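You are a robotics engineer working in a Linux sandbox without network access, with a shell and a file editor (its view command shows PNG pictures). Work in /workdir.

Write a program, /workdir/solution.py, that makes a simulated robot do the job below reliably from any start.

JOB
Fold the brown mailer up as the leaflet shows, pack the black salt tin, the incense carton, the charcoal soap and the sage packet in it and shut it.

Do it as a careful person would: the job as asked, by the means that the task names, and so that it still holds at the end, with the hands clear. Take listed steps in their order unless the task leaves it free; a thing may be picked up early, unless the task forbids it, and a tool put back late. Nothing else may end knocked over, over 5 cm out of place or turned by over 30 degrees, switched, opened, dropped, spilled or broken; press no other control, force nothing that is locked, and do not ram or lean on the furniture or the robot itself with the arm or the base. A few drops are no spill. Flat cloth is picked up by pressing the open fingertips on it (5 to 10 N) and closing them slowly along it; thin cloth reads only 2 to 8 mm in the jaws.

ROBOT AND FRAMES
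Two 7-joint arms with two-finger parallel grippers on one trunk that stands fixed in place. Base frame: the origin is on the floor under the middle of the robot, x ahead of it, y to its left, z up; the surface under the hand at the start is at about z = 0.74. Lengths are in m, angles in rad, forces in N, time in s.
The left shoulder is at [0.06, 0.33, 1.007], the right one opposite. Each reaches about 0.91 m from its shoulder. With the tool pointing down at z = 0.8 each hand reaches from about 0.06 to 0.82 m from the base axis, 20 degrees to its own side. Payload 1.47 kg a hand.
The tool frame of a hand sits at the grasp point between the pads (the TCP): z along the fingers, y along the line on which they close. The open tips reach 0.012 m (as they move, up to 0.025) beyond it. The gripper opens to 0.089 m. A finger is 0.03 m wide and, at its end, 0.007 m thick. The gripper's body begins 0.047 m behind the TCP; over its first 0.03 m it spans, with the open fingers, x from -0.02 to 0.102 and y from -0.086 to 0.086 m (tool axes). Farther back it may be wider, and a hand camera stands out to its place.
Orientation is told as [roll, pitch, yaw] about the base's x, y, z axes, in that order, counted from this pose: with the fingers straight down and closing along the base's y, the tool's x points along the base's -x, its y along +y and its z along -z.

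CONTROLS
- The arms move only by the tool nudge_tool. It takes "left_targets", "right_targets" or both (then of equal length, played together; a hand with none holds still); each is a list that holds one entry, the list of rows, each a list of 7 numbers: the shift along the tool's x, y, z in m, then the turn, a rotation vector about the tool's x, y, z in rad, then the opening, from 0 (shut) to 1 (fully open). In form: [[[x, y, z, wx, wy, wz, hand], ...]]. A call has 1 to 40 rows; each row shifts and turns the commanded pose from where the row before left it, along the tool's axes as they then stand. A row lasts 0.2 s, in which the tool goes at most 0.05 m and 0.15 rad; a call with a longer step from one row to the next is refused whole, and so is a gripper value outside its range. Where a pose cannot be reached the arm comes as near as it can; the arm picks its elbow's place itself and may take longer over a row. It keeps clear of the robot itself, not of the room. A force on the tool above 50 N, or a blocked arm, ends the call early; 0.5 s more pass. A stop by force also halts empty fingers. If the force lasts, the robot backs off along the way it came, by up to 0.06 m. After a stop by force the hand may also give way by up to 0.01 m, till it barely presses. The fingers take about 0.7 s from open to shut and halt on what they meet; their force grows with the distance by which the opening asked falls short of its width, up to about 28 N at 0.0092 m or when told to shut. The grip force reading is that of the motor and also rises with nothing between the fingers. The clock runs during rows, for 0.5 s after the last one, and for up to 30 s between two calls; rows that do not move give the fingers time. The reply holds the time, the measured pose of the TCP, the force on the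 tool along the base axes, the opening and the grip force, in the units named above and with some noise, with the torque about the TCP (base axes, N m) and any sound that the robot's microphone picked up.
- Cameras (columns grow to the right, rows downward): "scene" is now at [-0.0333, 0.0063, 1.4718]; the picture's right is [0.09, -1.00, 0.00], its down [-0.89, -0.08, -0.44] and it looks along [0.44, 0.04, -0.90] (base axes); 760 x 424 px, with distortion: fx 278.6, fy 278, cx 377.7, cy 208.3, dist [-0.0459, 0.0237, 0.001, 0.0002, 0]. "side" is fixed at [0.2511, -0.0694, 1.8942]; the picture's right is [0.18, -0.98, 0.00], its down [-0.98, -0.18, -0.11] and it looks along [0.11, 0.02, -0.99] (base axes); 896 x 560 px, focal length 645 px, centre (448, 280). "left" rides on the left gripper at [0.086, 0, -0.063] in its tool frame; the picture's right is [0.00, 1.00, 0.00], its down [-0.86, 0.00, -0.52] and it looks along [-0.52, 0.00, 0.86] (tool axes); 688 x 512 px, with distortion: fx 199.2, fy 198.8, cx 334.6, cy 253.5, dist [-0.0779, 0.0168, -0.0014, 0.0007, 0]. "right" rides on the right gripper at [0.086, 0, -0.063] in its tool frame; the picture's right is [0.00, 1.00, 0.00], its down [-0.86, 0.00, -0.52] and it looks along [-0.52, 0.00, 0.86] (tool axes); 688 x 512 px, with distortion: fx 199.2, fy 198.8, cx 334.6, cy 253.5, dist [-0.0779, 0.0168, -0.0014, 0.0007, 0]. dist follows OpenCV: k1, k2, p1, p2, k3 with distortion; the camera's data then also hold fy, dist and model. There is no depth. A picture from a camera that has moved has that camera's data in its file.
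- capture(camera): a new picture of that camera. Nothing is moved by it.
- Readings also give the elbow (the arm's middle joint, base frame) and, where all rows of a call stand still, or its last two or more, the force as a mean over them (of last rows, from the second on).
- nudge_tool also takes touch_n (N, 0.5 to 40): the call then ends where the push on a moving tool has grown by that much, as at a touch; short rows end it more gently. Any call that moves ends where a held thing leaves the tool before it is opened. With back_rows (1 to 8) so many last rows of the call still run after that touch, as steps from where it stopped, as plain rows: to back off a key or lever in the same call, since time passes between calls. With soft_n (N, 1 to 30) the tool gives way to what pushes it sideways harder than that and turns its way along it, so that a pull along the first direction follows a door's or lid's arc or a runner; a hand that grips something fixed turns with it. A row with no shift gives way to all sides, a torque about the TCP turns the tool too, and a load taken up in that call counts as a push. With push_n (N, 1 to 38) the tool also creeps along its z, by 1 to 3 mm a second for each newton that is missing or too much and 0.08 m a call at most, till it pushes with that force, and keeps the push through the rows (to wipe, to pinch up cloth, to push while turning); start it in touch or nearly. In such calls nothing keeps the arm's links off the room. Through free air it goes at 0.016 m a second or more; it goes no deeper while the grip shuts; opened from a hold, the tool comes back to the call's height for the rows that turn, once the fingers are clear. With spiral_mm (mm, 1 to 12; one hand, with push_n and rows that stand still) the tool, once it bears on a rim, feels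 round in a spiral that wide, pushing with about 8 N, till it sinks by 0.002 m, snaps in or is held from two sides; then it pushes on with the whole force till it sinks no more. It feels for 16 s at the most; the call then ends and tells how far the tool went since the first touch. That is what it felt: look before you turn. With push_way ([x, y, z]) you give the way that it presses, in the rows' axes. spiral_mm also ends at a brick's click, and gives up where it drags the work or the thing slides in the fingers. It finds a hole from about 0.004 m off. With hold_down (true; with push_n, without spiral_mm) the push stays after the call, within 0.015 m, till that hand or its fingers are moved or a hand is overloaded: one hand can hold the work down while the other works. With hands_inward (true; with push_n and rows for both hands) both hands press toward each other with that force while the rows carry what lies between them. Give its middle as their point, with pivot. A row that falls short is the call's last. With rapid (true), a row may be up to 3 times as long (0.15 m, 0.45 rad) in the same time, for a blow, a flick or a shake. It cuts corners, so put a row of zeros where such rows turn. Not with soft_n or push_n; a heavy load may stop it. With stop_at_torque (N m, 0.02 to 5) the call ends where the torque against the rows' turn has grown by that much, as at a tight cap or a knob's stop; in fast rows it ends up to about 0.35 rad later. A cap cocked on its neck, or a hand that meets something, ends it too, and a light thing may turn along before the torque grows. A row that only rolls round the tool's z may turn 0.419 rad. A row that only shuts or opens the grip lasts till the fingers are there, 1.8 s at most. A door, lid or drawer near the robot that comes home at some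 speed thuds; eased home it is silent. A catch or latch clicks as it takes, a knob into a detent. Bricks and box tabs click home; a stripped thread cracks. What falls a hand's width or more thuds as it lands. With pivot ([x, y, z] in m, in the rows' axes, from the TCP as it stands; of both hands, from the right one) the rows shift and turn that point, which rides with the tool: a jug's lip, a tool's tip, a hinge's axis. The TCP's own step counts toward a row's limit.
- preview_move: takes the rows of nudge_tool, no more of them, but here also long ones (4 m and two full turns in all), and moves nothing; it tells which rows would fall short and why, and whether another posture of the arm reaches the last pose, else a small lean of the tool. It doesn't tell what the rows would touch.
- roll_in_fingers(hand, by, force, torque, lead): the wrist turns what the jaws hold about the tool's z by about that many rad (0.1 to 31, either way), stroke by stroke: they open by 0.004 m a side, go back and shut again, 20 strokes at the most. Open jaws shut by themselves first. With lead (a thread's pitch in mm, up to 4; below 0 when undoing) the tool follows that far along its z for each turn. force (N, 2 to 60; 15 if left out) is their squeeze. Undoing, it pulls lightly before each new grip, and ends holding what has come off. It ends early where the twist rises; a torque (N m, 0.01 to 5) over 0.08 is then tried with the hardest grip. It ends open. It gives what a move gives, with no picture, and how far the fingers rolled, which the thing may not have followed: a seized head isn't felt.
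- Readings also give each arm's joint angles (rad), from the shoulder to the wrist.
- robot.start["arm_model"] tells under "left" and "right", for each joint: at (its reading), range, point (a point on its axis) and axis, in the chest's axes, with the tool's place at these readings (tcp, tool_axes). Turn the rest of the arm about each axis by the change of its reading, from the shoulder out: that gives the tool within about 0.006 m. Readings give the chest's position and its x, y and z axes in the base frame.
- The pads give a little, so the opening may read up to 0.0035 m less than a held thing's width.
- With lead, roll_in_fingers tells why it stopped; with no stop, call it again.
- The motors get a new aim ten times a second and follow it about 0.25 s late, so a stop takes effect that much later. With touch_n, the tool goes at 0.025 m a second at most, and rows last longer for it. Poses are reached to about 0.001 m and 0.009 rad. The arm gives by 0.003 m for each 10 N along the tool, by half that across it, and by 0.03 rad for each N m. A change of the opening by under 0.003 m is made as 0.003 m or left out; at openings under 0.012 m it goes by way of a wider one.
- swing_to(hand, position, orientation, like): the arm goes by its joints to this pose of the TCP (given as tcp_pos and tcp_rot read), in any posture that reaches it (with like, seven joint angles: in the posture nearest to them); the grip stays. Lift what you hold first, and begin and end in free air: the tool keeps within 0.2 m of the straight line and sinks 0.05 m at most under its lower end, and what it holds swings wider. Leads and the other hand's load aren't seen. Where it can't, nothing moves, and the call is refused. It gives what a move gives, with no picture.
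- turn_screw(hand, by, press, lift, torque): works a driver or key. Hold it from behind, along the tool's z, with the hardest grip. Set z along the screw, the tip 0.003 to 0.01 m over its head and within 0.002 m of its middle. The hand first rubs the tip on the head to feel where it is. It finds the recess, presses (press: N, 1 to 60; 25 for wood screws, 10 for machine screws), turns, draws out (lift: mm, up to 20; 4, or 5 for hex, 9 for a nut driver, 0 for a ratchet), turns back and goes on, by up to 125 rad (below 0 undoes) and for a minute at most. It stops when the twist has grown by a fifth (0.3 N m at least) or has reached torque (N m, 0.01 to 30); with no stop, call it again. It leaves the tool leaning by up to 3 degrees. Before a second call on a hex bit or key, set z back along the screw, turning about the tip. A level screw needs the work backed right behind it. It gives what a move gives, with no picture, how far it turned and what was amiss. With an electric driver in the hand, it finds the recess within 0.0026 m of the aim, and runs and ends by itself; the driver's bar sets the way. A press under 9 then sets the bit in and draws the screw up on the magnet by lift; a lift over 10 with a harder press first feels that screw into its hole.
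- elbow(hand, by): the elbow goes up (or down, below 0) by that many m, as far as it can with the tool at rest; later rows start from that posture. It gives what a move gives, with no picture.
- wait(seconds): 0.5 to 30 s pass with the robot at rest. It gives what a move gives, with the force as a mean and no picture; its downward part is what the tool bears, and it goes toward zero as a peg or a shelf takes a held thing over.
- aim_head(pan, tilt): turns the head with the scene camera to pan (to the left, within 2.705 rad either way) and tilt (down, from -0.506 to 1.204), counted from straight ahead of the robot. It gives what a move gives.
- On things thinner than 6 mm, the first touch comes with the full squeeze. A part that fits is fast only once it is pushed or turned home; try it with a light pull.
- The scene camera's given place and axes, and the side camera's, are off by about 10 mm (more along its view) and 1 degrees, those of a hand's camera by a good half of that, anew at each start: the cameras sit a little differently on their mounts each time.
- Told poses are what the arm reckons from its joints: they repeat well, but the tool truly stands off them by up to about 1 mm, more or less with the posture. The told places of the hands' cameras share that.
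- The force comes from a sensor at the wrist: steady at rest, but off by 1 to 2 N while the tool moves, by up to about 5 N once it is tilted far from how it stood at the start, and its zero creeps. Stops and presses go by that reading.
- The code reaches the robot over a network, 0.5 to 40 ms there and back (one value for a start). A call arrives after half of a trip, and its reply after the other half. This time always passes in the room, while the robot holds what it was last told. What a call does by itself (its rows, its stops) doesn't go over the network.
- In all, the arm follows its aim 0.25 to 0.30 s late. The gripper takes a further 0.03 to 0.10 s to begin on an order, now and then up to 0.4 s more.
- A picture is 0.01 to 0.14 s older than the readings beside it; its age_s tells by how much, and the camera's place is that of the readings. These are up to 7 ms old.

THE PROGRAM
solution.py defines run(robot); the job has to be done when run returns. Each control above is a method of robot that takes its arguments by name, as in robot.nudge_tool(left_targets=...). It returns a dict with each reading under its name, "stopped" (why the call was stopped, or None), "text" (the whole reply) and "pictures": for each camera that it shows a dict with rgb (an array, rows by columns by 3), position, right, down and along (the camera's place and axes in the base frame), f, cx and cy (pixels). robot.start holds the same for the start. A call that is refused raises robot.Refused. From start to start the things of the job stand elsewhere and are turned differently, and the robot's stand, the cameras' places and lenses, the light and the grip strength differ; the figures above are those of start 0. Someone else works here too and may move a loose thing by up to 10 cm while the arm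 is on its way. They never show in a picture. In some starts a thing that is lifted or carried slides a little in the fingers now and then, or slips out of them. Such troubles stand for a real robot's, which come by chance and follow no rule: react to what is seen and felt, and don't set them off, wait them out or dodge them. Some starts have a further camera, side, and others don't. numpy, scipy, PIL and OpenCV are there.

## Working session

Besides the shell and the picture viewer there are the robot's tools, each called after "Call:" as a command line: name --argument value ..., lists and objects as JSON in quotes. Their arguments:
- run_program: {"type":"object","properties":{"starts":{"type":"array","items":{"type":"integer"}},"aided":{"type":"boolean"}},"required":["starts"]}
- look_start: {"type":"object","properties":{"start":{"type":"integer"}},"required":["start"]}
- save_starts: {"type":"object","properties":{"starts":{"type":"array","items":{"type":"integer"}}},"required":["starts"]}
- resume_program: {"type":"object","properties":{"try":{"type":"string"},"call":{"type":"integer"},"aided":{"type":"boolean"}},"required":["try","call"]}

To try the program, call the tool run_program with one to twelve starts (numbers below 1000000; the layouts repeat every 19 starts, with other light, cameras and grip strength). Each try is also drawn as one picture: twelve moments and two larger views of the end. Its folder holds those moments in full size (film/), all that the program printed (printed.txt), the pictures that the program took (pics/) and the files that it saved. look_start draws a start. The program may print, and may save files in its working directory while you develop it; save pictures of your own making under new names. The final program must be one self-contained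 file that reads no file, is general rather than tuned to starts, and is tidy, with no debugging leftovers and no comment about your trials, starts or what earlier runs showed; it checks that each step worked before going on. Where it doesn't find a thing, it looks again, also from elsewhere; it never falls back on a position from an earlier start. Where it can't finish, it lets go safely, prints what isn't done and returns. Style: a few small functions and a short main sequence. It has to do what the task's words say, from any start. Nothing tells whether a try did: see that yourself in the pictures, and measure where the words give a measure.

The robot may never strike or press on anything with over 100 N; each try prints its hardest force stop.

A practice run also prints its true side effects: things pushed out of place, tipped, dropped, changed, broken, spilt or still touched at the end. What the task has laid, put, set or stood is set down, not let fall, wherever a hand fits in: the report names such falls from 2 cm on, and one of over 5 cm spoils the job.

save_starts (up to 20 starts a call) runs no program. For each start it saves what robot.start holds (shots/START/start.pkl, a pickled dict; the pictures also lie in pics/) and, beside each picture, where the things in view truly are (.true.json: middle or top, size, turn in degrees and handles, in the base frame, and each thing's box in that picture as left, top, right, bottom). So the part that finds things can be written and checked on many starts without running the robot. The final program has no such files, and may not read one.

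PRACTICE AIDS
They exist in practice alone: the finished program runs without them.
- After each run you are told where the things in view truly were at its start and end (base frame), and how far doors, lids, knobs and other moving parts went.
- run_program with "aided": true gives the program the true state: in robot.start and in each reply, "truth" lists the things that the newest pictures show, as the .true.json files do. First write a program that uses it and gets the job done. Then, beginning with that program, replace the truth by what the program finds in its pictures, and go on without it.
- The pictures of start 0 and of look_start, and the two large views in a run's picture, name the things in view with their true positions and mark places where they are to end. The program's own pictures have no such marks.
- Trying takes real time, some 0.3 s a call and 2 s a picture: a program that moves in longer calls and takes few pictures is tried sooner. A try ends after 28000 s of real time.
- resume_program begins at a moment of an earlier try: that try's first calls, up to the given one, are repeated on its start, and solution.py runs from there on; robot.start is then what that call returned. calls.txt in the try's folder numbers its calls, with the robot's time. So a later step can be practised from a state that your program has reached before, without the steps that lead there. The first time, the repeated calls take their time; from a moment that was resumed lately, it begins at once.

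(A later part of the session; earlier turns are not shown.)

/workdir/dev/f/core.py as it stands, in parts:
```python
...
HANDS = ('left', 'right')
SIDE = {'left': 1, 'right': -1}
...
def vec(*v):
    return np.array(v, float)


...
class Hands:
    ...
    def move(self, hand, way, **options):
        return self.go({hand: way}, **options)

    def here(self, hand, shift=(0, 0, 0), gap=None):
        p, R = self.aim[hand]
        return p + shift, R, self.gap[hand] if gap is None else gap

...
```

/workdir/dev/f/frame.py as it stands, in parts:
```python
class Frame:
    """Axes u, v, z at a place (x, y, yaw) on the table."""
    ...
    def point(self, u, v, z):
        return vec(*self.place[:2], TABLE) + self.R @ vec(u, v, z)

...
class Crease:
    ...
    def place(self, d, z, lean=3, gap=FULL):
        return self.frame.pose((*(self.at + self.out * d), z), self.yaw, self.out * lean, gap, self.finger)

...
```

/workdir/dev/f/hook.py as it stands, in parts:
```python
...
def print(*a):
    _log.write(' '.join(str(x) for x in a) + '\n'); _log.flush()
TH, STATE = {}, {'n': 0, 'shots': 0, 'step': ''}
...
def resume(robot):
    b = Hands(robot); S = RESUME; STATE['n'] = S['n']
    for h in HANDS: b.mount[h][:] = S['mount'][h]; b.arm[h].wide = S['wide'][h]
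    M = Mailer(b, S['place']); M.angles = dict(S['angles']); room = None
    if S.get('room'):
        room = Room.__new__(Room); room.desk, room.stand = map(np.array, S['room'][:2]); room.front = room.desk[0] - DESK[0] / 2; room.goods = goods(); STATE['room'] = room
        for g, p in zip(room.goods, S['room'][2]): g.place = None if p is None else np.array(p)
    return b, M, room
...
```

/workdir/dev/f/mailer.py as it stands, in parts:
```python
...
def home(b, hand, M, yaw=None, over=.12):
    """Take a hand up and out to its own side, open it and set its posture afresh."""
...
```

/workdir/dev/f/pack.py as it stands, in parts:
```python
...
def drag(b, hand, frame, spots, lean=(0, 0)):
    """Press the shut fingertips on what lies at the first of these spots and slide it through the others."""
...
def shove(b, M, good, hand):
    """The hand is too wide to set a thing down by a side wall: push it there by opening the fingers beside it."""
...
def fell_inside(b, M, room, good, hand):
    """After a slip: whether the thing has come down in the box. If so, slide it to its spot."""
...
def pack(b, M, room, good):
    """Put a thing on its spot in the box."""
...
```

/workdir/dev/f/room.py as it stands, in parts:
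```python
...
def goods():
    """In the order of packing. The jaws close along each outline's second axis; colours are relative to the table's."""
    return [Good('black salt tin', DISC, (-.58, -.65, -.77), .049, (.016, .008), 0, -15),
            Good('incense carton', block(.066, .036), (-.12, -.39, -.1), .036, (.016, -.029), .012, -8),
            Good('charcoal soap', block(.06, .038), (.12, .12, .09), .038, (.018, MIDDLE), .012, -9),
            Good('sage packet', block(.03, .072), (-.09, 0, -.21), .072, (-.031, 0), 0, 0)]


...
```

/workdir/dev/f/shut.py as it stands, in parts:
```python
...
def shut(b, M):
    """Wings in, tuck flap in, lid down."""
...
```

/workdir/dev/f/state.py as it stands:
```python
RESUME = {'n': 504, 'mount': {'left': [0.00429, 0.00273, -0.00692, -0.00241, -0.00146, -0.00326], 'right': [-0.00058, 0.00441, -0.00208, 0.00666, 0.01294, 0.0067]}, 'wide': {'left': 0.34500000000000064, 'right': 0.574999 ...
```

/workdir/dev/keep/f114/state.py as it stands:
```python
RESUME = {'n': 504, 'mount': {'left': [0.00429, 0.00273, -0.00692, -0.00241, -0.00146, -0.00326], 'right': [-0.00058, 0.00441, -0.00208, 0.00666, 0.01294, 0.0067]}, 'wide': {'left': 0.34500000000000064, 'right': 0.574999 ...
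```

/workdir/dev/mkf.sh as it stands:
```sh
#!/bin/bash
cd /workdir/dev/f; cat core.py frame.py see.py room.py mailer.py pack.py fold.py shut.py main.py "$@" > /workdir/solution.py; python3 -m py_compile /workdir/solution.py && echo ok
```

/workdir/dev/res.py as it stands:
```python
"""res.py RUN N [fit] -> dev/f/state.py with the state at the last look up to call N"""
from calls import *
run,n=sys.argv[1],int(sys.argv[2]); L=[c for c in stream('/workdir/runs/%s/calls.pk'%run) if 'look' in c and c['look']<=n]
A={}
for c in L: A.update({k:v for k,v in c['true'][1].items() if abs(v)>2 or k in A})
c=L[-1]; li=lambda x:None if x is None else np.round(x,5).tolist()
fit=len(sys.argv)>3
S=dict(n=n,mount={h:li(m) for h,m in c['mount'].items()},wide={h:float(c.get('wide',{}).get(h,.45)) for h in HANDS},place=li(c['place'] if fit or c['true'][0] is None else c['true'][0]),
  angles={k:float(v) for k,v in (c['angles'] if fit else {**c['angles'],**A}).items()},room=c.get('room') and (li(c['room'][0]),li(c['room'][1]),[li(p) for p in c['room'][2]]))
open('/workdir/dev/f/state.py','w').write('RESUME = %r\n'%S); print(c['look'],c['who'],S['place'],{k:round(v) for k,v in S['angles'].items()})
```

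```bash
cd /workdir; cat dev/f/fold.py dev/f/shut.py
```

```text
def hold(b, hand, M, u, v, lean=(0, 0), gap=0., over=.05, yaw=None):
    """Hold the mailer down on the table at a flat spot."""
    def at(z):
        return M.pose((u, v, z), OUT[hand] if yaw is None else yaw, lean, gap)

    b.move(hand, [at(over)])
    b.settle(hand, at(.025))
    b.move(hand, [at(.012)])
    b.hold_down(hand)
    M.look()


def pry_once(b, hand, c, length, top, push, gap=.04):
    """Press a pad on the edge of a flat flap and lift it by friction; True if it held."""
    lean = np.degrees(.0042 / gap)
    b.move(hand, [c.place(length + .01, .04, lean, gap)])
    b.settle(hand, c.place(length + .01, .008, lean, gap))
    b.touch(hand, (0, 0, -.02))
    z = c.tip(b.pose(hand), gap)[1]
    out, r, dz = c.frame.R @ np.r_[c.out, 0], length, 0
    for _ in range(8):
        b.move(hand, [c.place(r, z + dz, lean, gap)] * 3, step=.004)
        force, lifted = b.force(hand), c.tip(b.pose(hand), gap)[1] - z
        if abs(push - force @ out) < .15 * push and lifted < .0004:
            break
        r -= np.clip(push - force @ out, -5, 5) * .0007
        dz -= lifted if lifted > .0002 else -.0003 * max(0, force[2] - 1)
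    for deg in np.linspace(0, top, int(top / 6) + 1)[1:]:
        b.move(hand, [c.arc(r, deg, lean, gap, z + dz)] * 3, step=.004)
        felt = b.force(hand) @ (out * np.cos(np.radians(deg)) + vec(0, 0, np.sin(np.radians(deg))))
        if felt < .25 * push:
            break
        r -= np.clip(push - felt, -2, 2) * .0007
    b.move(hand, [c.arc(r + .002, deg * .6, lean, gap, z + dz), c.arc(length + .012, deg / 3, lean, gap, z)], step=.005)
    return felt >= .25 * push


def pry(b, hand, c, length, top, push):
    if not any(pry_once(b, hand, c, length, top, push) for _ in range(4)):
        raise Stuck('a flap would not lift')


def sweep(c, table, first, last, z=.001):
    """Poses along a table of (angle, radius, lean) about a crease."""
    deg, r, lean = np.array(table).T
    return [c.arc(np.interp(t, deg, r), t, np.interp(t, deg, lean), FULL, z) for t in np.linspace(first, last, int(abs(last - first) / 5) + 1)]


def front_wall(b, hand, M):
    """Pry the front wall up and fold it well past upright, as it springs back."""
    b.swing(hand, M.pose((-.11, 0, .09), -90, (0, 0), FULL))
    hold(b, OTHER[hand], M, .018, -.045, (20, 0))
    if M.angles['front'] < 15:
        pry(b, hand, Crease(M, (-.0563, -.03), (-1, 0), -90), .0632, 40, 11.5)
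        M.look({'front': 15})
    c = Crease(M, (-.0563, .068), (-1, 0), -90)
    b.move(hand, [c.place(.08, .02, 12)])
    b.settle(hand, c.place(.075, .004, 12))
    table = [(0, .057, 12), (20, .054, 12), (45, .048, 12), (70, .045, 12), (160, .045, 12)]
    b.move(hand, sweep(c, table, 0, 0, .003), step=.005)
    b.move(hand, sweep(c, table, 0, 146, .003) + sweep(c, table, 146, 146, .003) * 15 + sweep(c, table, 146, 65, .003), step=.01)
    home(b, hand, M)


def back_wall(b, hand, M):
    """Pry the tuck flap up, get a finger under it and raise it with the lid and the back wall as one."""
    other, c = OTHER[hand], Crease(M, (.0563, 0), (1, 0), -90)
    b.rise(other, TABLE + .05)
    if M.angles['back'] < 15:
        hold(b, other, M, .15, -.005, (-15, 0))
        b.move(hand, [M.pose((.27, .13, .08), -90, (0, 0), .04)])
        pry(b, hand, Crease(M, (.229, .025), (1, 0), -90), .056, 32, 11.5)
        M.angles['tuck'] = 9
        b.rise(other, TABLE + .05)
        b.move(other, [M.pose((.09, -.02, .04), 90, (0, 0), .05), M.pose((.02, -.12, .04), 90, (0, -8), .05)])
    else:
        b.move(hand, [M.pose((.24, .26, .08), -90, (0, 0), FULL), M.pose((.26, .12, .03), -90, (6, 0), FULL)], touch_n=10)
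    hold(b, other, M, 0, -.19, (0, -8), .05, over=.04)
    b.move(hand, [c.place(.24, .03, 6)])
    b.settle(hand, c.place(.24, .002, 6))
    table = [(0, .2245, 6), (10, .2237, 8), (30, .222, 15), (45, .2205, 22), (60, .216, 24), (80, .203, 15), (110, .199, 5), (180, .199, 5)]
    b.move(hand, sweep(c, table, 0, 0), step=.005)
    b.move(hand, sweep(c, table, 0, 149) + sweep(c, table, 149, 149) * 25 + sweep(c, table, 149, 72), step=.02)
    home(b, hand, M, over=.28)
    M.angles['lid'] = 3


def back_ear(b, hand, M):
    """Reach in from the side, under the lid's wing, and draw the ear round with the far finger."""
    s = SIDE[hand]
    way = [M.pose((u, s * v, z), OUT[hand], (back, s * out), .025, s) for u, v, z, back, out in (
        (.07, .2, .1, -12, 35), (.086, .175, .045, -12, 35), (.086, .135, .021, -12, 35), (.056, .135, .021, -12, 35), (.04, .13, .02, -12, 32),
        (.028, .118, .019, -10, 20), (.022, .102, .017, -10, 8), (.021, .088, .016, -10, 0), (.023, .077, .016, -10, -3), (.0305, .069, .016, -10, -3))]
    b.move(hand, way[:1])
    b.settle(hand, way[1])
    b.move(hand, way[2:] + way[-1:] * 12 + way[-2:-6:-1], step=.008)
    b.move(hand, [M.pose((.02, s * .15, .03), OUT[hand], (-10, s * 20), .025, s), M.pose((0, s * .18, .1), OUT[hand], (-5, s * 10), .025, s)])
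    home(b, hand, M)


def front_ear(b, hand, M):
    """Push the ear round with shut fingers, low down so that the wall isn't tipped over."""
    s = SIDE[hand]

    def at(deg, z=.011):
        r, a = np.interp(deg, (-40, 0), (.05, .04)), np.radians(deg)
        return M.pose((r * np.sin(a) - .063, s * (.0898 + r * np.cos(a)), z), s * 30,
                      (np.interp(deg, (30, 70), (-8, 0)), s * np.interp(deg, (0, 45), (0, 12))))

    b.swing(hand, at(-40, .18))
    b.settle(hand, at(-40, .07))
    b.move(hand, [at(t) for t in [*range(-40, 121, 8), *[121] * 12, *range(115, 30, -8)]], step=.012)
    home(b, hand, M)


def side_up(b, hand, M):
    """Raise a side wall, with the other hand on the mailer's floor."""
    s, other = SIDE[hand], OTHER[hand]

    def at(d, z):
        return M.pose((-.025, s * (.0932 + d), z), 180, (np.interp(d, (0, .1), (-8, 0)), s * np.interp(d, (.06, .12), (12, 22))))

    home(b, other, M, -s * 40, over=.17)
    b.move(other, [M.pose((-.01, -s * .05, .17))])
    hold(b, other, M, -.003, -s * .03, over=.1, yaw=0)
    b.swing(hand, M.pose((-.02, s * .26, .17), 180, (0, 0), .04))
    if M.angles[hand + ' wall'] < 15:
        pry(b, hand, Crease(M, (-.012, s * .1564), (0, s), 180), .0693, 55, 6)
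    b.move(hand, [b.here(hand, (0, 0, .015)), at(.16, .04)])
    b.settle(hand, at(.145, .004))
    way = [at(d, z) for d, z in ((.131, .004), (.122, .013), (.113, .024), (.1, .04), (.08, .06), (.055, .08), (.03, .092), (.005, .098), (-.02, .097))]
    b.move(hand, way + way[-1:] * 10, step=.008, touch_n=12)
    b.move(hand, [at(d, z) for d, z in ((.005, .098), (.05, .085), (.12, .06), (.13, .16))], step=.01)
    home(b, hand, M)
    home(b, other, M, over=.17)
    M.angles.update({hand + ' rim': 8, hand + ' lining': 17})


def draw_upright(b, hand, M, push=10):
    """Draw the front and back walls upright by pressing on the slanted ends of the ears on this side."""
    def at(deg, dz, v=.091):
        a = np.radians(deg)
        return M.pose(((18 - deg) * .0001, SIDE[hand] * v, .0665 * np.cos(a) + dz), OUT[hand], (-2, 0), 2 * (.0503 - .0665 * np.sin(a)))

    b.move(hand, [at(18, .1, .07), at(18, .03, .07), at(18, .02)])
    b.settle(hand, at(18, .014))
    if not b.touch(hand, (0, 0, -.025), 3):
        raise Stuck(f'the {hand} ears are not in place')
    dz = b.pose(hand)[0][2] - at(18, 0)[0][2]
    for deg in (18, 18, 22, 25, 28, 30):
        dz -= np.clip(push - b.force(hand)[2], -5, 6) * .0004
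        b.move(hand, [at(deg, dz)] * 3)
    M.look({'front': 88, 'back': 87, 'lid': 0, hand + ' wall': 35})


def pinch_ears(b, hand, M):
    """Pinch the ends of both ears on this side, which keeps the walls as they stand, and hold the box down by them."""
    def at(v, z, gap):
        return M.pose((0, SIDE[hand] * v, z), 0, (-4, 0), gap)

    b.swing(hand, at(.1, .19, .03))
    b.move(hand, [at(.085, .13, .03), at(.085, .08, .03)])
    b.settle(hand, at(.095, .065, .03))
    if b.move(hand, [at(.095, .04, .026), at(.094, .03, .02)], step=.005, touch_n=8):
        raise Stuck(f'the {hand} ears are not in place')
    b.move(hand, [at(.091, .03, 0)] * 6)
    if not b.holds(hand):
        raise Stuck(f'the {hand} ears are not between the fingers')
    b.press(hand, 6)


def by_wall(M, hand, d, z, gap=0., lean=0, yaw=0):
    """The pose with the inner fingertip this far outside a side wall's crease."""
    s = SIDE[hand]
    return M.pose((-.008, s * (.0932 + d), z), s * yaw, (0, s * lean), gap, -s)


def roll_in(b, hand, M):
    """Roll a side wall's lining over the ears and down into the box."""
    at, b.clicks = partial(by_wall, M, hand), 0
    b.swing(hand, at(.135, .18, yaw=40))
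    b.settle(hand, at(.135, .06, yaw=40))
    b.move(hand, [at(.08, .075, yaw=30), at(.04, .081, yaw=15), at(.012, .079)], step=.01)
    # Shut fingers crease the narrow rim; then one finger backs the wall while the other bends the lining down.
    b.move(hand, [at(.003, .079), at(-.004, .078), at(-.011, .073), at(-.017, .063)], step=.002)
    b.move(hand, [at(-.017, .073, gap) for gap in np.linspace(0, .036, 10)], step=.004)
    b.move(hand, [at(-.019, .057, .036, 8, 8), *(at(-.018, .056, gap, 8, 8) for gap in (.031, .026, .021, .021)), at(-.016, .049, .019, 4, 4)], step=.002)
    if np.linalg.norm(b.force(hand)) > 25:
        raise Stuck(f'the lining of the {hand} wall does not bend')
    b.move(hand, [at(-.016, .049, .019, 4, 4), at(-.024, .043, .028), at(-.028, .022, .032), at(-.028, .008, .032)], step=.004)
    b.move(hand, [at(.0015 - gap, .02 - .35 * gap, gap) for gap in np.arange(.0285, .014, -.0035)])
    if b.now[hand + '_opening'] > .026:
        raise Stuck(f'the lining of the {hand} wall does not go down')


def lock(b, hand, M):
    """Tap the lining outward till its tabs click into their slots, then press the wall home and keep pressing."""
    at = partial(by_wall, M, hand)
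    for first in (.0102, .0105, .0108, .01):
        b.move(hand, [at(-.0034 - gap / 2, .015, gap) for ask in np.arange(first, .007, -.0005) for gap in [ask + .0035] * 2 + [ask] * 5])
        if b.clicks:
            break
    b.move(hand, [at(-.0034 - gap / 2, .015, gap) for gap in (.018, .018, .03, .03)])
    b.rise(hand, TABLE + .11)
    b.settle(hand, at(-.004, .08))
    b.hold_down(hand, 20)
    if not b.clicks:
        raise Stuck(f'the {hand} wall did not lock')
    M.angles.update({f'{hand} {part}': 90 for part in ('wall', 'rim', 'lining', 'front ear', 'back ear')}, front=90, back=89)


def fold(b, hand, M, step, name, rest, least):
    """Repeat a step till a crease is seen to stay folded far enough."""
    M.angles.setdefault(name, 0)
    for _ in range(3):
        step(b, hand, M)
        if M.measure(name, rest) >= least:
            return
    raise Stuck(f'the "{name}" crease does not stay folded')


def fold_up(b, M, place):
    """Front and back walls up, their ears in, and the side walls rolled over the ears and locked."""
    for hand in HANDS:
        home(b, hand, M)
    fold(b, 'left', M, front_wall, 'front', 77, 65)
    draw_near(b, M, place)
    fold(b, 'left', M, back_wall, 'back', 75, 65)
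    for hand in HANDS:
        if hand == 'right':
            home(b, hand, M)
            hold(b, 'left', M, 0, .19, (0, 8), .05, over=.04)
        fold(b, hand, M, back_ear, hand + ' back ear', 82, 68)
        fold(b, hand, M, front_ear, hand + ' front ear', 82, 68)
    home(b, 'left', M)
    for hand in HANDS:
        fold(b, hand, M, side_up, hand + ' wall', 47, 30)
    draw_upright(b, 'left', M)
    pinch_ears(b, 'right', M)
    home(b, 'left', M, over=.17)
    roll_in(b, 'left', M)
    lock(b, 'left', M)
    b.move('right', [(*b.pose('right'), .02)] * 3)
    home(b, 'right', M, over=.17)
    M.look()
    roll_in(b, 'right', M)
    lock(b, 'right', M)
    for hand in HANDS:
        home(b, hand, M, over=.17)
    M.look()


def hold_wall(b, hand, M):
    def at(z):
        return M.pose((-.03, SIDE[hand] * .09, z), SIDE[hand] * 5, (-8, 0))

    home(b, hand, M, SIDE[hand] * 40)
    b.move(hand, [at(.12)])
    b.settle(hand, at(.08))
    b.hold_down(hand)
    M.look()


def fold_wing(b, hand, M):
    """Push a wing of the upright lid round so far that it springs back to about square."""
    s, last = SIDE[hand], 145

    def at(deg, z=.122):
        a, r = np.radians(deg), np.interp(deg, (0, 60), (.045, .042))
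        give = np.interp(deg, (-30, 0, 30, 90, 150), (0, .008, .008, 0, -.007))
        return M.pose((.0563 - give - r * np.sin(a), s * (.082 + r * np.cos(a)), z), OUT[hand], (np.interp(deg, (20, 130), (0, -18)), s * 45))

    hold_wall(b, OTHER[hand], M)
    b.swing(hand, at(-40, .22))
    b.settle(hand, at(-40))
    b.move(hand, [at(t) for t in np.arange(-40, 45, 8)], step=.012)
    b.move(hand, [at(t) for t in [*np.linspace(45, last, 14), *[last] * 12, *np.linspace(last, 45, 10)]], step=.012, touch_n=16)
    b.move(hand, [at(45), at(45, .2)])
    for hand in HANDS:
        home(b, hand, M)


def tuck_pose(M, lid, tuck, press=.0015):
    """The pose that holds the lid and its tuck flap at these angles: on the flap's edge at first, then on its face."""
    def on_flap(down, out):
        a, c = np.radians(lid), np.radians(lid + tuck)
        return vec(.0563 - .1095 * np.sin(a) - down * np.sin(c) + out * np.cos(c), .0647 + .1095 * np.cos(a) + down * np.cos(c) + out * np.sin(c))

    lean = np.interp(lid + tuck, (100, 150), (0, -10))
    if lid + tuck <= 90:
        u, z = on_flap(.056, .0015) + (.0017, -press)
    else:
        u, z = on_flap(.04, .0015 - press) + .0143 * vec(-np.cos(np.radians(lean)), np.sin(np.radians(lean)))
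    return M.pose((u, 0, z), 0, (lean, 0), .03)


def back_stop(b, M):
    """Set the left fingertips against the back of the box, so that it can't be pushed away; returns their way out."""
    def at(u, v, z):
        return M.pose((u, v, z), 175, (30, 22))

    b.swing('left', at(.09, .22, .15))
    b.move('left', [at(.095, .17, .05)])
    b.settle('left', at(.09, 0, .035))
    b.move('left', [at(.0695, 0, .035)], step=.01)
    return [at(.09, 0, .035), at(.095, .17, .05), at(.09, .22, .15)]


def tuck_in(b, M):
    """Crease the tuck flap and the lid, let the lid rise again and lead the flap's tip in behind the front wall."""
    lid, tuck = M.angles['lid'], min(M.angles['tuck'], 60)
    way = [(1, 10), (3, 75), (50, 80), (72, 80)] if lid < 20 else [(lid, tuck), (76, 62)]
    way += [(81, 70), (74, 82), (64, 88), (52, 92), (51, 104), (56, 110), (62, 111), (68, 108)]
    b.swing('right', M.pose((-.03, -.2, .27), -20, (0, 0), .03))
    M.look()
    M.place = M.spot((M.tip(b.pose('left'), 0)[0] - .0713, 0))
    b.move('right', [M.pose((-.03, -.1, .27), 0, (0, 0), .03), tuck_pose(M, *way[0], -.03)])
    b.settle('right', tuck_pose(M, *way[0], -.02))
    b.move('right', [tuck_pose(M, *way[0])], touch_n=4)
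    b.move('right', [tuck_pose(M, *angles) for p, q in zip(way, way[1:]) for angles in np.linspace(p, q, 10)], step=.008, touch_n=25)
    b.move('right', [b.here('right', M.R @ vec(-.035, 0, .006))], step=.004)


def press_lid(b, M):
    b.move('right', [M.pose((-.03, 0, .16), 0, (0, 0), .03)])
    b.move('right', [M.pose((-.035, 0, z), 0, (0, 0), .03) for z in (.1, .061)], touch_n=12)
    b.robot.wait(seconds=3)


def shut(b, M):
    """Wings in, tuck flap in, lid down."""
    for hand in HANDS:
        fold(b, hand, M, fold_wing, hand + ' wing', 89, 78)
    way_out, tucked, lid = back_stop(b, M), False, 0
    for _ in range(7):
        step, lid, tuck = (press_lid, 90, 90) if tucked else (tuck_in, 68, 103)
        step(b, M)
        home(b, 'right', M, -40, over=.17)
        M.angles['tuck'] = tuck
        lid, tuck = M.measure('lid', lid), M.measure('tuck', tuck)
        tucked = lid > 56 and tuck > 75
        if tucked and lid > 84:
            break
    b.move('left', way_out)
    home(b, 'left', M)
    if not tucked or lid <= 84:
        raise Stuck('the lid does not stay shut')
```

```bash
cd /workdir; cp dev/f/e.py dev/keep/e_drop.py; dev/py dev/res.py 113_start100 525 fit; sed -n 520,528p runs/113_start100/calls.txt; cat > dev/f/e.py <<'E'


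def where(b, M, tag):
    STATE['fresh'] = {}
    for c in ('right', 'left', 'side'):
        if c in b.robot.start['pictures'] or c in HANDS:
            b.robot.capture(camera=c)
    T = STATE['fresh']; m = T.get('brown mailer'); F = Frame((*m['centre'][:2], m['yaw'] + 90)) if m else M
    print(STATE['n'], tag, m and m['centre'], '; '.join('%s %s %s t%s' % (g.name[:5], np.round((np.array(T[g.name]['centre']) - F.point(0, 0, 0)) @ F.R * 1e3), round((T[g.name]['yaw'] - F.place[2] + 90) % 180 - 90), T[g.name].get('tilt', '')) for g in goods() if g.name in T and abs(T[g.name]['centre'][1] - F.place[1]) < .25))


def run(robot):
    b, M, room = resume(robot)
    good, hand = room.goods[1], 'left'; good.fallen = True
    try:
        fell_inside(b, M, room, good, hand); where(b, M, 'inside')
        # force the drag too
        drag(b, hand, M, [(.014, -.027), (.018, -.029)], (-12, 6.75)); where(b, M, 'dragged')
        shove(b, M, good, hand)
        b.move(hand, [b.here(hand, M.R @ vec(-.025, 0, .025))])
        home(b, hand, M, SIDE[hand] * 40); good.place = None; where(b, M, 'shoved')
        for good in room.goods[2:]:
            pack(b, M, room, good); where(b, M, 'packed')
        shut(b, M)
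    except Stuck as e:
        print('Stopped', e)
E
dev/mkf.sh hook.py state.py e.py
```

```text
522 pack/put_in [0.38016, 0.04813, -3.19558] {'front': 90, 'back': 89, 'tuck': 9, 'lid': 0, 'left back ear': 90, 'left front ear': 90, 'right back ear': 90, 'right front ear': 90, 'left wall': 90, 'left rim': 90, 'left lining': 90, 'right wall': 90, 'right rim': 90, 'right lining': 90}
520 893.2 s nudge_tool
521 893.2 s capture
522 893.2 s capture
523 894.3 s capture
524 895.1 s nudge_tool
525 896.1 s nudge_tool
526 897.0 s nudge_tool
527 898.0 s nudge_tool
528 898.0 s capture
ok
```

Call:
resume_program --try "113_start100" --call 525 --aided true

```text
start 100: the program ran to its end; ended at 1192 s after 162 calls; force stops 0; side effects: none; picture: runs/115_start100/film.png
truly, at the start (base frame, m): brown mailer middle [0.346, 0.075, 0.741], turned -97.0 degrees; black salt tin middle [0.404, 0.368, 0.749], turned -109.0 degrees; brown mailer inside top [0.35, 0.075, 0.743], turned -97.0 degrees; incense carton middle [0.592, 0.34, 0.749], turned -32.0 degrees; charcoal soap middle [0.36, -0.281, 0.749], turned -129.0 degrees; sage packet middle [0.402, -0.181, 0.749], turned 35.0 degrees; brown mailer left inner wall middle [0.368, 0.268, 0.741], turned to 0.0 degrees (shut 90.0, open 0.0); brown mailer right back ear middle [0.419, -0.049, 0.741], turned to 0.0 degrees (shut 90.0, open 0.0); brown mailer left wall top middle [0.364, 0.234, 0.741], turned to 0.0 degrees (shut 90.0, open 0.0); brown mailer right lid wing middle [0.507, -0.049, 0.741], turned to 0.0 degrees (shut 90.0, open 0.0); brown mailer left outer wall middle [0.36, 0.199, 0.741], turned to -0.0 degrees (shut 90.0, open 0.0); brown mailer left back ear middle [0.445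, 0.18, 0.741], turned to 0.0 degrees (shut 90.0, open 0.0); brown mailer right wall top middle [0.328, -0.084, 0.741], turned to 0.0 degrees (shut 90.0, open 0.0); brown mailer right outer wall middle [0.332, -0.049, 0.741], turned to -0.0 degrees (shut 90.0, open 0.0); brown mailer right inner wall middle [0.324, -0.118, 0.741], turned to 0.0 degrees (shut 90.0, open 0.0); brown mailer back wall middle [0.433, 0.065, 0.741], turned to -0.0 degrees (shut 90.0, open 0.0)
truly, at the end (base frame, m): brown mailer middle [0.375, 0.045, 0.741], turned -93.0 degrees; black salt tin middle [0.392, 0.097, 0.753], turned -141.0 degrees; brown mailer inside top [0.379, 0.045, 0.743], turned -93.0 degrees; incense carton middle [0.388, -0.011, 0.752], turned -2.0 degrees; charcoal soap middle [0.392, 0.036, 0.752], turned 177.0 degrees; sage packet middle [0.344, 0.045, 0.752], turned 91.0 degrees; brown mailer right wall top middle [0.371, -0.045, 0.804], turned to 93.6 degrees (shut 90.0, open 0.0); brown mailer left wall top middle [0.379, 0.135, 0.804], turned to 93.7 degrees (shut 90.0, open 0.0); brown mailer right outer wall middle [0.37, -0.049, 0.773], turned to 89.6 degrees (shut 90.0, open 0.0); brown mailer left outer wall middle [0.379, 0.138, 0.773], turned to 89.6 degrees (shut 90.0, open 0.0); brown mailer right front ear middle [0.339, -0.044, 0.772], turned to 89.5 degrees (shut 90.0, open 0.0); brown mailer left front ear middle [0.347, 0.136, 0.772], turned to 89.5 degrees (shut 90.0, open 0.0); brown mailer right lid wing middle [0.372, -0.037, 0.779], turned to 90.6 degrees (shut 90.0, open 0.0); brown mailer right inner wall middle [0.371, -0.042, 0.773], turned to 85.7 degrees (shut 90.0, open 0.0); brown mailer left lid wing middle [0.38, 0.127, 0.779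], turned to 90.2 degrees (shut 90.0, open 0.0); brown mailer left inner wall middle [0.378, 0.131, 0.773], turned to 85.6 degrees (shut 90.0, open 0.0)
truly, parts that move: brown mailer left inner wall turns from 90 (shut) to 0 (open) degrees: 0 at the start, 0 to 99.1 on the way, 85.6 at the end; brown mailer right back ear turns from 90 (shut) to 0 (open) degrees: 0 at the start, -1.5 to 131.2 on the way, 89.5 at the end; brown mailer left wall top turns from 90 (shut) to 0 (open) degrees: 0 at the start, -0.2 to 98.4 on the way, 93.7 at the end; brown mailer right lid wing turns from 90 (shut) to 0 (open) degrees: 0 at the start, -0.9 to 90.6 on the way, 90.6 at the end; brown mailer left outer wall turns from 90 (shut) to 0 (open) degrees: -0 at the start, -0 to 91.4 on the way, 89.6 at the end; brown mailer left back ear turns from 90 (shut) to 0 (open) degrees: 0 at the start, -1.2 to 133.5 on the way, 89.5 at the end; brown mailer right wall top turns from 90 (shut) to 0 (open) degrees: 0 at the start, -0.3 to 98.4 on the way, 93.6 at the end; brown mailer right outer wall turns from 90 (shut) to 0 (open) degrees: -0 at the start, -0 to 91.4 on the way, 89.6 at the end
```

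```bash
cd /workdir; cat runs/115_start100/log.txt | cut -c1-220
```

```text
529 fell_inside e[-0.   1.9 -0.1] back=89/89 front=90/90 lfe=90/90 ll=87/90 lr=92/90 rr=89/90 tuck=10/9
529 find incense carton e [3.6 0.1 1. ]
529 inside incense carton True
531 inside [0.38, 0.046, 0.741] black [13. 50. 13.] 43 t0; incen [ 14. -27.  12.] 0 t0
540 dragged [0.381, 0.044, 0.742] black [14. 51. 13.] 43 t0; incen [ 15. -26.  13.] 0 t0
549 shoved [0.381, 0.044, 0.741] black [15. 54. 13.] 42 t0; incen [ 17. -54.  12.] 1 t0
553 find charcoal soap e [-0.5 -0.1  1. ]
557 pick charcoal soap right [ 0.39 -0.35 38.  ] 0.038 17.8
563 pack/put_in e[ 0.3 -0.   0.5] rl=90/90 rw=90/90
    held charcoal soap [ 4.4 -0.1  3.5] 0
573 packed [0.381, 0.044, 0.741] black [15. 54. 13.] 42 t0; incen [ 17. -54.  12.] 1 t0; charc [18. -7. 12.] 0 t0
577 find sage packet e [1.1 0.2 2. ]
581 pick sage packet right [   0.401   -0.459 -100.   ] 0.0716 9.1
587 pack/put_in e[ 0.5 -0.   0.3] rfe=90/90
    held sage packet [0.1 0.3 6.5] 0
597 packed [0.381, 0.044, 0.741] black [15. 54. 13.] 42 t0; incen [ 17. -54.  12.] 1 t0; charc [18. -7. 12.] 0 t0; sage  [-30.  -1.  12.] -86 t0
608 shut/fold_wing/hold_wall e[ 0.5 -0.2  0. ] rbe=90/90 rl=86/90 rr=95/90
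623 shut e[-0.3  1.2 -0.6] lw=90/90 lg=90/89
623 crease left wing 89
634 shut/fold_wing/hold_wall e[-0.1  2.5 -0.6] lbe=90/90
649 shut e[-0.6  1.6  0.5] rg=91/89
649 crease right wing 89
659 shut/tuck_in e[-0.5  1.2 -0.2] 
672 shut e[-1.4  0.5  1.3] lid=69/68
672 crease lid 68
674 shut e[-1.5  0.5  1.5] 
674 crease tuck 103
682 shut e[-2.4  0.6  1.2] lid=92/90
682 crease lid 90
684 shut e[-2.4  0.7  1.3] 
684 crease tuck 90
```

```bash
cd /workdir; dev/mkf.sh; cmp solution.py dev/keep/solution_114.py && echo same
```

```text
ok
same
```

Call:
run_program --starts '[202,203,204,205,206,207,208,209,210,211,212,213]'

```text
start 202: the program ran to its end; ended at 1182 s after 647 calls; force stops 0; side effects: none; picture: runs/116_start202/film.png
truly, at the start (base frame, m): brown mailer middle [0.409, -0.048, 0.741], turned -106.0 degrees; black salt tin middle [0.554, 0.243, 0.749], turned 165.0 degrees; brown mailer inside top [0.413, -0.049, 0.743], turned -106.0 degrees; incense carton middle [0.671, 0.239, 0.749], turned -171.0 degrees; charcoal soap middle [0.59, -0.432, 0.749], turned 151.0 degrees; sage packet middle [0.396, -0.325, 0.749], turned 74.0 degrees; brown mailer right wall top middle [0.365, -0.201, 0.741], turned to 0.0 degrees (shut 90.0, open 0.0); brown mailer right back ear middle [0.46, -0.182, 0.741], turned to 0.0 degrees (shut 90.0, open 0.0); brown mailer right outer wall middle [0.374, -0.168, 0.741], turned to -0.0 degrees (shut 90.0, open 0.0); brown mailer right inner wall middle [0.355, -0.234, 0.741], turned to 0.0 degrees (shut 90.0, open 0.0); brown mailer left wall top middle [0.453, 0.106, 0.741], turned to 0.0 degrees (shut 90.0, open 0.0); brown mailer left inner wall middle [0.463, 0.139, 0.741], turned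 to 0.0 degrees (shut 90.0, open 0.0); brown mailer left outer wall middle [0.444, 0.072, 0.741], turned to -0.0 degrees (shut 90.0, open 0.0); brown mailer right lid wing middle [0.548, -0.197, 0.741], turned to 0.0 degrees (shut 90.0, open 0.0); brown mailer right front ear middle [0.294, -0.134, 0.741], turned to -0.0 degrees (shut 90.0, open 0.0); brown mailer left front ear middle [0.358, 0.087, 0.741], turned to -0.0 degrees (shut 90.0, open 0.0)
truly, at the end (base frame, m): brown mailer middle [0.383, 0.037, 0.741], turned -91.0 degrees; black salt tin middle [0.398, 0.088, 0.753], turned 116.0 degrees; brown mailer inside top [0.387, 0.037, 0.743], turned -91.0 degrees; incense carton middle [0.398, -0.019, 0.752], turned 179.0 degrees; charcoal soap middle [0.401, 0.03, 0.752], turned 179.0 degrees; sage packet middle [0.351, 0.038, 0.752], turned 88.0 degrees; brown mailer right wall top middle [0.382, -0.053, 0.804], turned to 93.3 degrees (shut 90.0, open 0.0); brown mailer left wall top middle [0.385, 0.127, 0.804], turned to 93.8 degrees (shut 90.0, open 0.0); brown mailer right outer wall middle [0.382, -0.057, 0.773], turned to 89.6 degrees (shut 90.0, open 0.0); brown mailer right front ear middle [0.35, -0.053, 0.772], turned to 89.5 degrees (shut 90.0, open 0.0); brown mailer left outer wall middle [0.385, 0.13, 0.773], turned to 89.6 degrees (shut 90.0, open 0.0); brown mailer left front ear middle [0.353, 0.127, 0.772], turned to 89.5 degrees (shut 90.0, open 0.0); brown mailer right lid wing middle [0.383, -0.045, 0.779], turned to 90.8 degrees (shut 90.0, open 0.0); brown mailer right inner wall middle [0.382, -0.05, 0.773], turned to 86.0 degrees (shut 90.0, open 0.0); brown mailer left lid wing middle [0.386, 0.119, 0.779], turned to 90.2 degrees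 (shut 90.0, open 0.0); brown mailer left inner wall middle [0.385, 0.123, 0.773], turned to 85.6 degrees (shut 90.0, open 0.0)
truly, parts that move: brown mailer right wall top turns from 90 (shut) to 0 (open) degrees: 0 at the start, -0.3 to 98.2 on the way, 93.3 at the end; brown mailer right back ear turns from 90 (shut) to 0 (open) degrees: 0 at the start, -1.5 to 133.1 on the way, 89.5 at the end; brown mailer right outer wall turns from 90 (shut) to 0 (open) degrees: -0 at the start, -0 to 91.4 on the way, 89.6 at the end; brown mailer right inner wall turns from 90 (shut) to 0 (open) degrees: 0 at the start, 0 to 106.5 on the way, 86 at the end; brown mailer left wall top turns from 90 (shut) to 0 (open) degrees: 0 at the start, -0.2 to 98.1 on the way, 93.8 at the end; brown mailer left inner wall turns from 90 (shut) to 0 (open) degrees: 0 at the start, 0 to 99.5 on the way, 85.6 at the end; brown mailer left outer wall turns from 90 (shut) to 0 (open) degrees: -0 at the start, -0 to 91 on the way, 89.6 at the end; brown mailer right lid wing turns from 90 (shut) to 0 (open) degrees: 0 at the start, -1 to 90.9 on the way, 90.8 at the end

start 203: the program ran to its end; ended at 1238 s after 673 calls; force stops 0; side effects: none; picture: runs/116_start203/film.png
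truly, at the start (base frame, m): brown mailer middle [0.391, 0.102, 0.741], turned -104.0 degrees; black salt tin middle [0.593, 0.294, 0.749], turned 17.0 degrees; brown mailer inside top [0.395, 0.101, 0.743], turned -104.0 degrees; incense carton middle [0.387, 0.527, 0.749], turned 156.0 degrees; charcoal soap middle [0.515, -0.257, 0.749], turned -79.0 degrees; sage packet middle [0.304, -0.19, 0.749], turned 1.0 degrees; brown mailer right outer wall middle [0.362, -0.019, 0.741], turned to -0.0 degrees (shut 90.0, open 0.0); brown mailer right wall top middle [0.354, -0.053, 0.741], turned to 0.0 degrees (shut 90.0, open 0.0); brown mailer right back ear middle [0.448, -0.03, 0.741], turned to 0.0 degrees (shut 90.0, open 0.0); brown mailer right inner wall middle [0.346, -0.087, 0.741], turned to 0.0 degrees (shut 90.0, open 0.0); brown mailer left wall top middle [0.429, 0.258, 0.741], turned to 0.0 degrees (shut 90.0, open 0.0); brown mailer left front ear middle [0.334, 0.234, 0.741], turned to -0.0 degrees (shut 90.0, open 0.0); brown mailer left outer wall middle [0.42, 0.224, 0.741], turned to -0.0 degrees (shut 90.0, open 0.0); brown mailer right front ear middle [0.28, 0.011, 0.741], turned to -0.0 degrees (shut 90.0, open 0.0); brown mailer left inner wall middle [0.437, 0.291, 0.741], turned to 0.0 degrees (shut 90.0, open 0.0); brown mailer right lid wing middle [0.536, -0.041, 0.741], turned to 0.0 degrees (shut 90.0, open 0.0)
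truly, at the end (base frame, m): brown mailer middle [0.396, 0.082, 0.741], turned -93.0 degrees; black salt tin middle [0.416, 0.133, 0.753], turned -33.0 degrees; brown mailer inside top [0.4, 0.082, 0.743], turned -93.0 degrees; incense carton middle [0.408, 0.024, 0.752], turned 176.0 degrees; charcoal soap middle [0.415, 0.074, 0.752], turned -3.0 degrees; sage packet middle [0.364, 0.084, 0.752], turned 88.0 degrees; brown mailer right wall top middle [0.391, -0.008, 0.804], turned to 94.6 degrees (shut 90.0, open 0.0); brown mailer left wall top middle [0.402, 0.172, 0.804], turned to 93.0 degrees (shut 90.0, open 0.0); brown mailer right outer wall middle [0.391, -0.011, 0.773], turned to 89.6 degrees (shut 90.0, open 0.0); brown mailer left outer wall middle [0.402, 0.175, 0.773], turned to 89.6 degrees (shut 90.0, open 0.0); brown mailer left front ear middle [0.37, 0.174, 0.772], turned to 89.5 degrees (shut 90.0, open 0.0); brown mailer right lid wing middle [0.393, 0.0, 0.779], turned to 90.4 degrees (shut 90.0, open 0.0); brown mailer right inner wall middle [0.391, -0.004, 0.773], turned to 84.7 degrees (shut 90.0, open 0.0); brown mailer left lid wing middle [0.403, 0.164, 0.779], turned to 89.8 degrees (shut 90.0, open 0.0); brown mailer left inner wall middle [0.402, 0.168, 0.773], turned to 86.4 degrees (shut 90.0, open 0.0); brown mailer right back ear middle [0.422, -0.01, 0.771], turned to 89.5 degrees (shut 90.0, open 0.0)
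truly, parts that move: brown mailer right outer wall turns from 90 (shut) to 0 (open) degrees: -0 at the start, -0 to 91.3 on the way, 89.6 at the end; brown mailer right wall top turns from 90 (shut) to 0 (open) degrees: 0 at the start, -0.3 to 99.8 on the way, 94.6 at the end; brown mailer right back ear turns from 90 (shut) to 0 (open) degrees: 0 at the start, -1.6 to 132.6 on the way, 89.5 at the end; brown mailer right inner wall turns from 90 (shut) to 0 (open) degrees: 0 at the start, 0 to 108.3 on the way, 84.7 at the end; brown mailer left wall top turns from 90 (shut) to 0 (open) degrees: 0 at the start, -0.2 to 98.5 on the way, 93 at the end; brown mailer left front ear turns from 90 (shut) to 0 (open) degrees: -0 at the start, -10.4 to 129.7 on the way, 89.5 at the end; brown mailer left outer wall turns from 90 (shut) to 0 (open) degrees: -0 at the start, -0 to 91.3 on the way, 89.6 at the end; brown mailer right front ear turns from 90 (shut) to 0 (open) degrees: -0 at the start, -10.4 to 125.6 on the way, 89.5 at the end

start 204: the program ran to its end; ended at 1282 s after 693 calls; force stops 0; side effects: none; picture: runs/116_start204/film.png
truly, at the start (base frame, m): brown mailer middle [0.483, 0.144, 0.741], turned -168.0 degrees; black salt tin middle [0.262, 0.178, 0.749], turned 31.0 degrees; brown mailer inside top [0.484, 0.14, 0.743], turned -168.0 degrees; incense carton middle [0.42, 0.324, 0.749], turned -134.0 degrees; charcoal soap middle [0.294, -0.34, 0.749], turned -160.0 degrees; sage packet middle [0.431, -0.434, 0.749], turned 169.0 degrees; brown mailer right lid wing middle [0.416, -0.049, 0.741], turned to 0.0 degrees (shut 90.0, open 0.0); brown mailer tuck flap middle [0.536, -0.108, 0.741], turned to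 -0.0 degrees (shut 90.0, open 0.0); brown mailer lid middle [0.519, -0.027, 0.741], turned to -0.0 degrees (shut 90.0, open 0.0); brown mailer front wall middle [0.465, 0.23, 0.741], turned to 0.0 degrees (shut 90.0, open 0.0); brown mailer right front ear middle [0.352, 0.205, 0.741], turned to -0.0 degrees (shut 90.0, open 0.0); brown mailer right outer wall middle [0.361, 0.118, 0.741], turned to -0.0 degrees (shut 90.0, open 0.0); brown mailer right back ear middle [0.388, 0.035, 0.741], turned to 0.0 degrees (shut 90.0, open 0.0); brown mailer right wall top middle [0.326, 0.111, 0.741], turned to 0.0 degrees (shut 90.0, open 0.0); brown mailer back wall middle [0.501, 0.058, 0.741], turned to -0.0 degrees (shut 90.0, open 0.0); brown mailer right inner wall middle [0.293, 0.104, 0.741], turned to 0.0 degrees (shut 90.0, open 0.0)
truly, at the end (base frame, m): brown mailer middle [0.387, 0.041, 0.741], turned -95.0 degrees; black salt tin middle [0.408, 0.089, 0.753], turned 19.0 degrees; brown mailer inside top [0.391, 0.041, 0.743], turned -95.0 degrees; incense carton middle [0.397, -0.018, 0.752], turned 175.0 degrees; charcoal soap middle [0.406, 0.031, 0.752], turned -6.0 degrees; sage packet middle [0.356, 0.043, 0.752], turned -93.0 degrees; brown mailer right wall top middle [0.379, -0.049, 0.804], turned to 93.0 degrees (shut 90.0, open 0.0); brown mailer left wall top middle [0.396, 0.131, 0.804], turned to 93.9 degrees (shut 90.0, open 0.0); brown mailer right outer wall middle [0.378, -0.052, 0.773], turned to 89.6 degrees (shut 90.0, open 0.0); brown mailer right front ear middle [0.347, -0.046, 0.772], turned to 89.5 degrees (shut 90.0, open 0.0); brown mailer left outer wall middle [0.396, 0.134, 0.773], turned to 89.6 degrees (shut 90.0, open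 0.0); brown mailer left front ear middle [0.364, 0.134, 0.772], turned to 89.5 degrees (shut 90.0, open 0.0); brown mailer right lid wing middle [0.381, -0.04, 0.779], turned to 91.6 degrees (shut 90.0, open 0.0); brown mailer right inner wall middle [0.379, -0.045, 0.773], turned to 86.4 degrees (shut 90.0, open 0.0); brown mailer left lid wing middle [0.396, 0.122, 0.779], turned to 89.8 degrees (shut 90.0, open 0.0); brown mailer left inner wall middle [0.395, 0.127, 0.773], turned to 85.4 degrees (shut 90.0, open 0.0)
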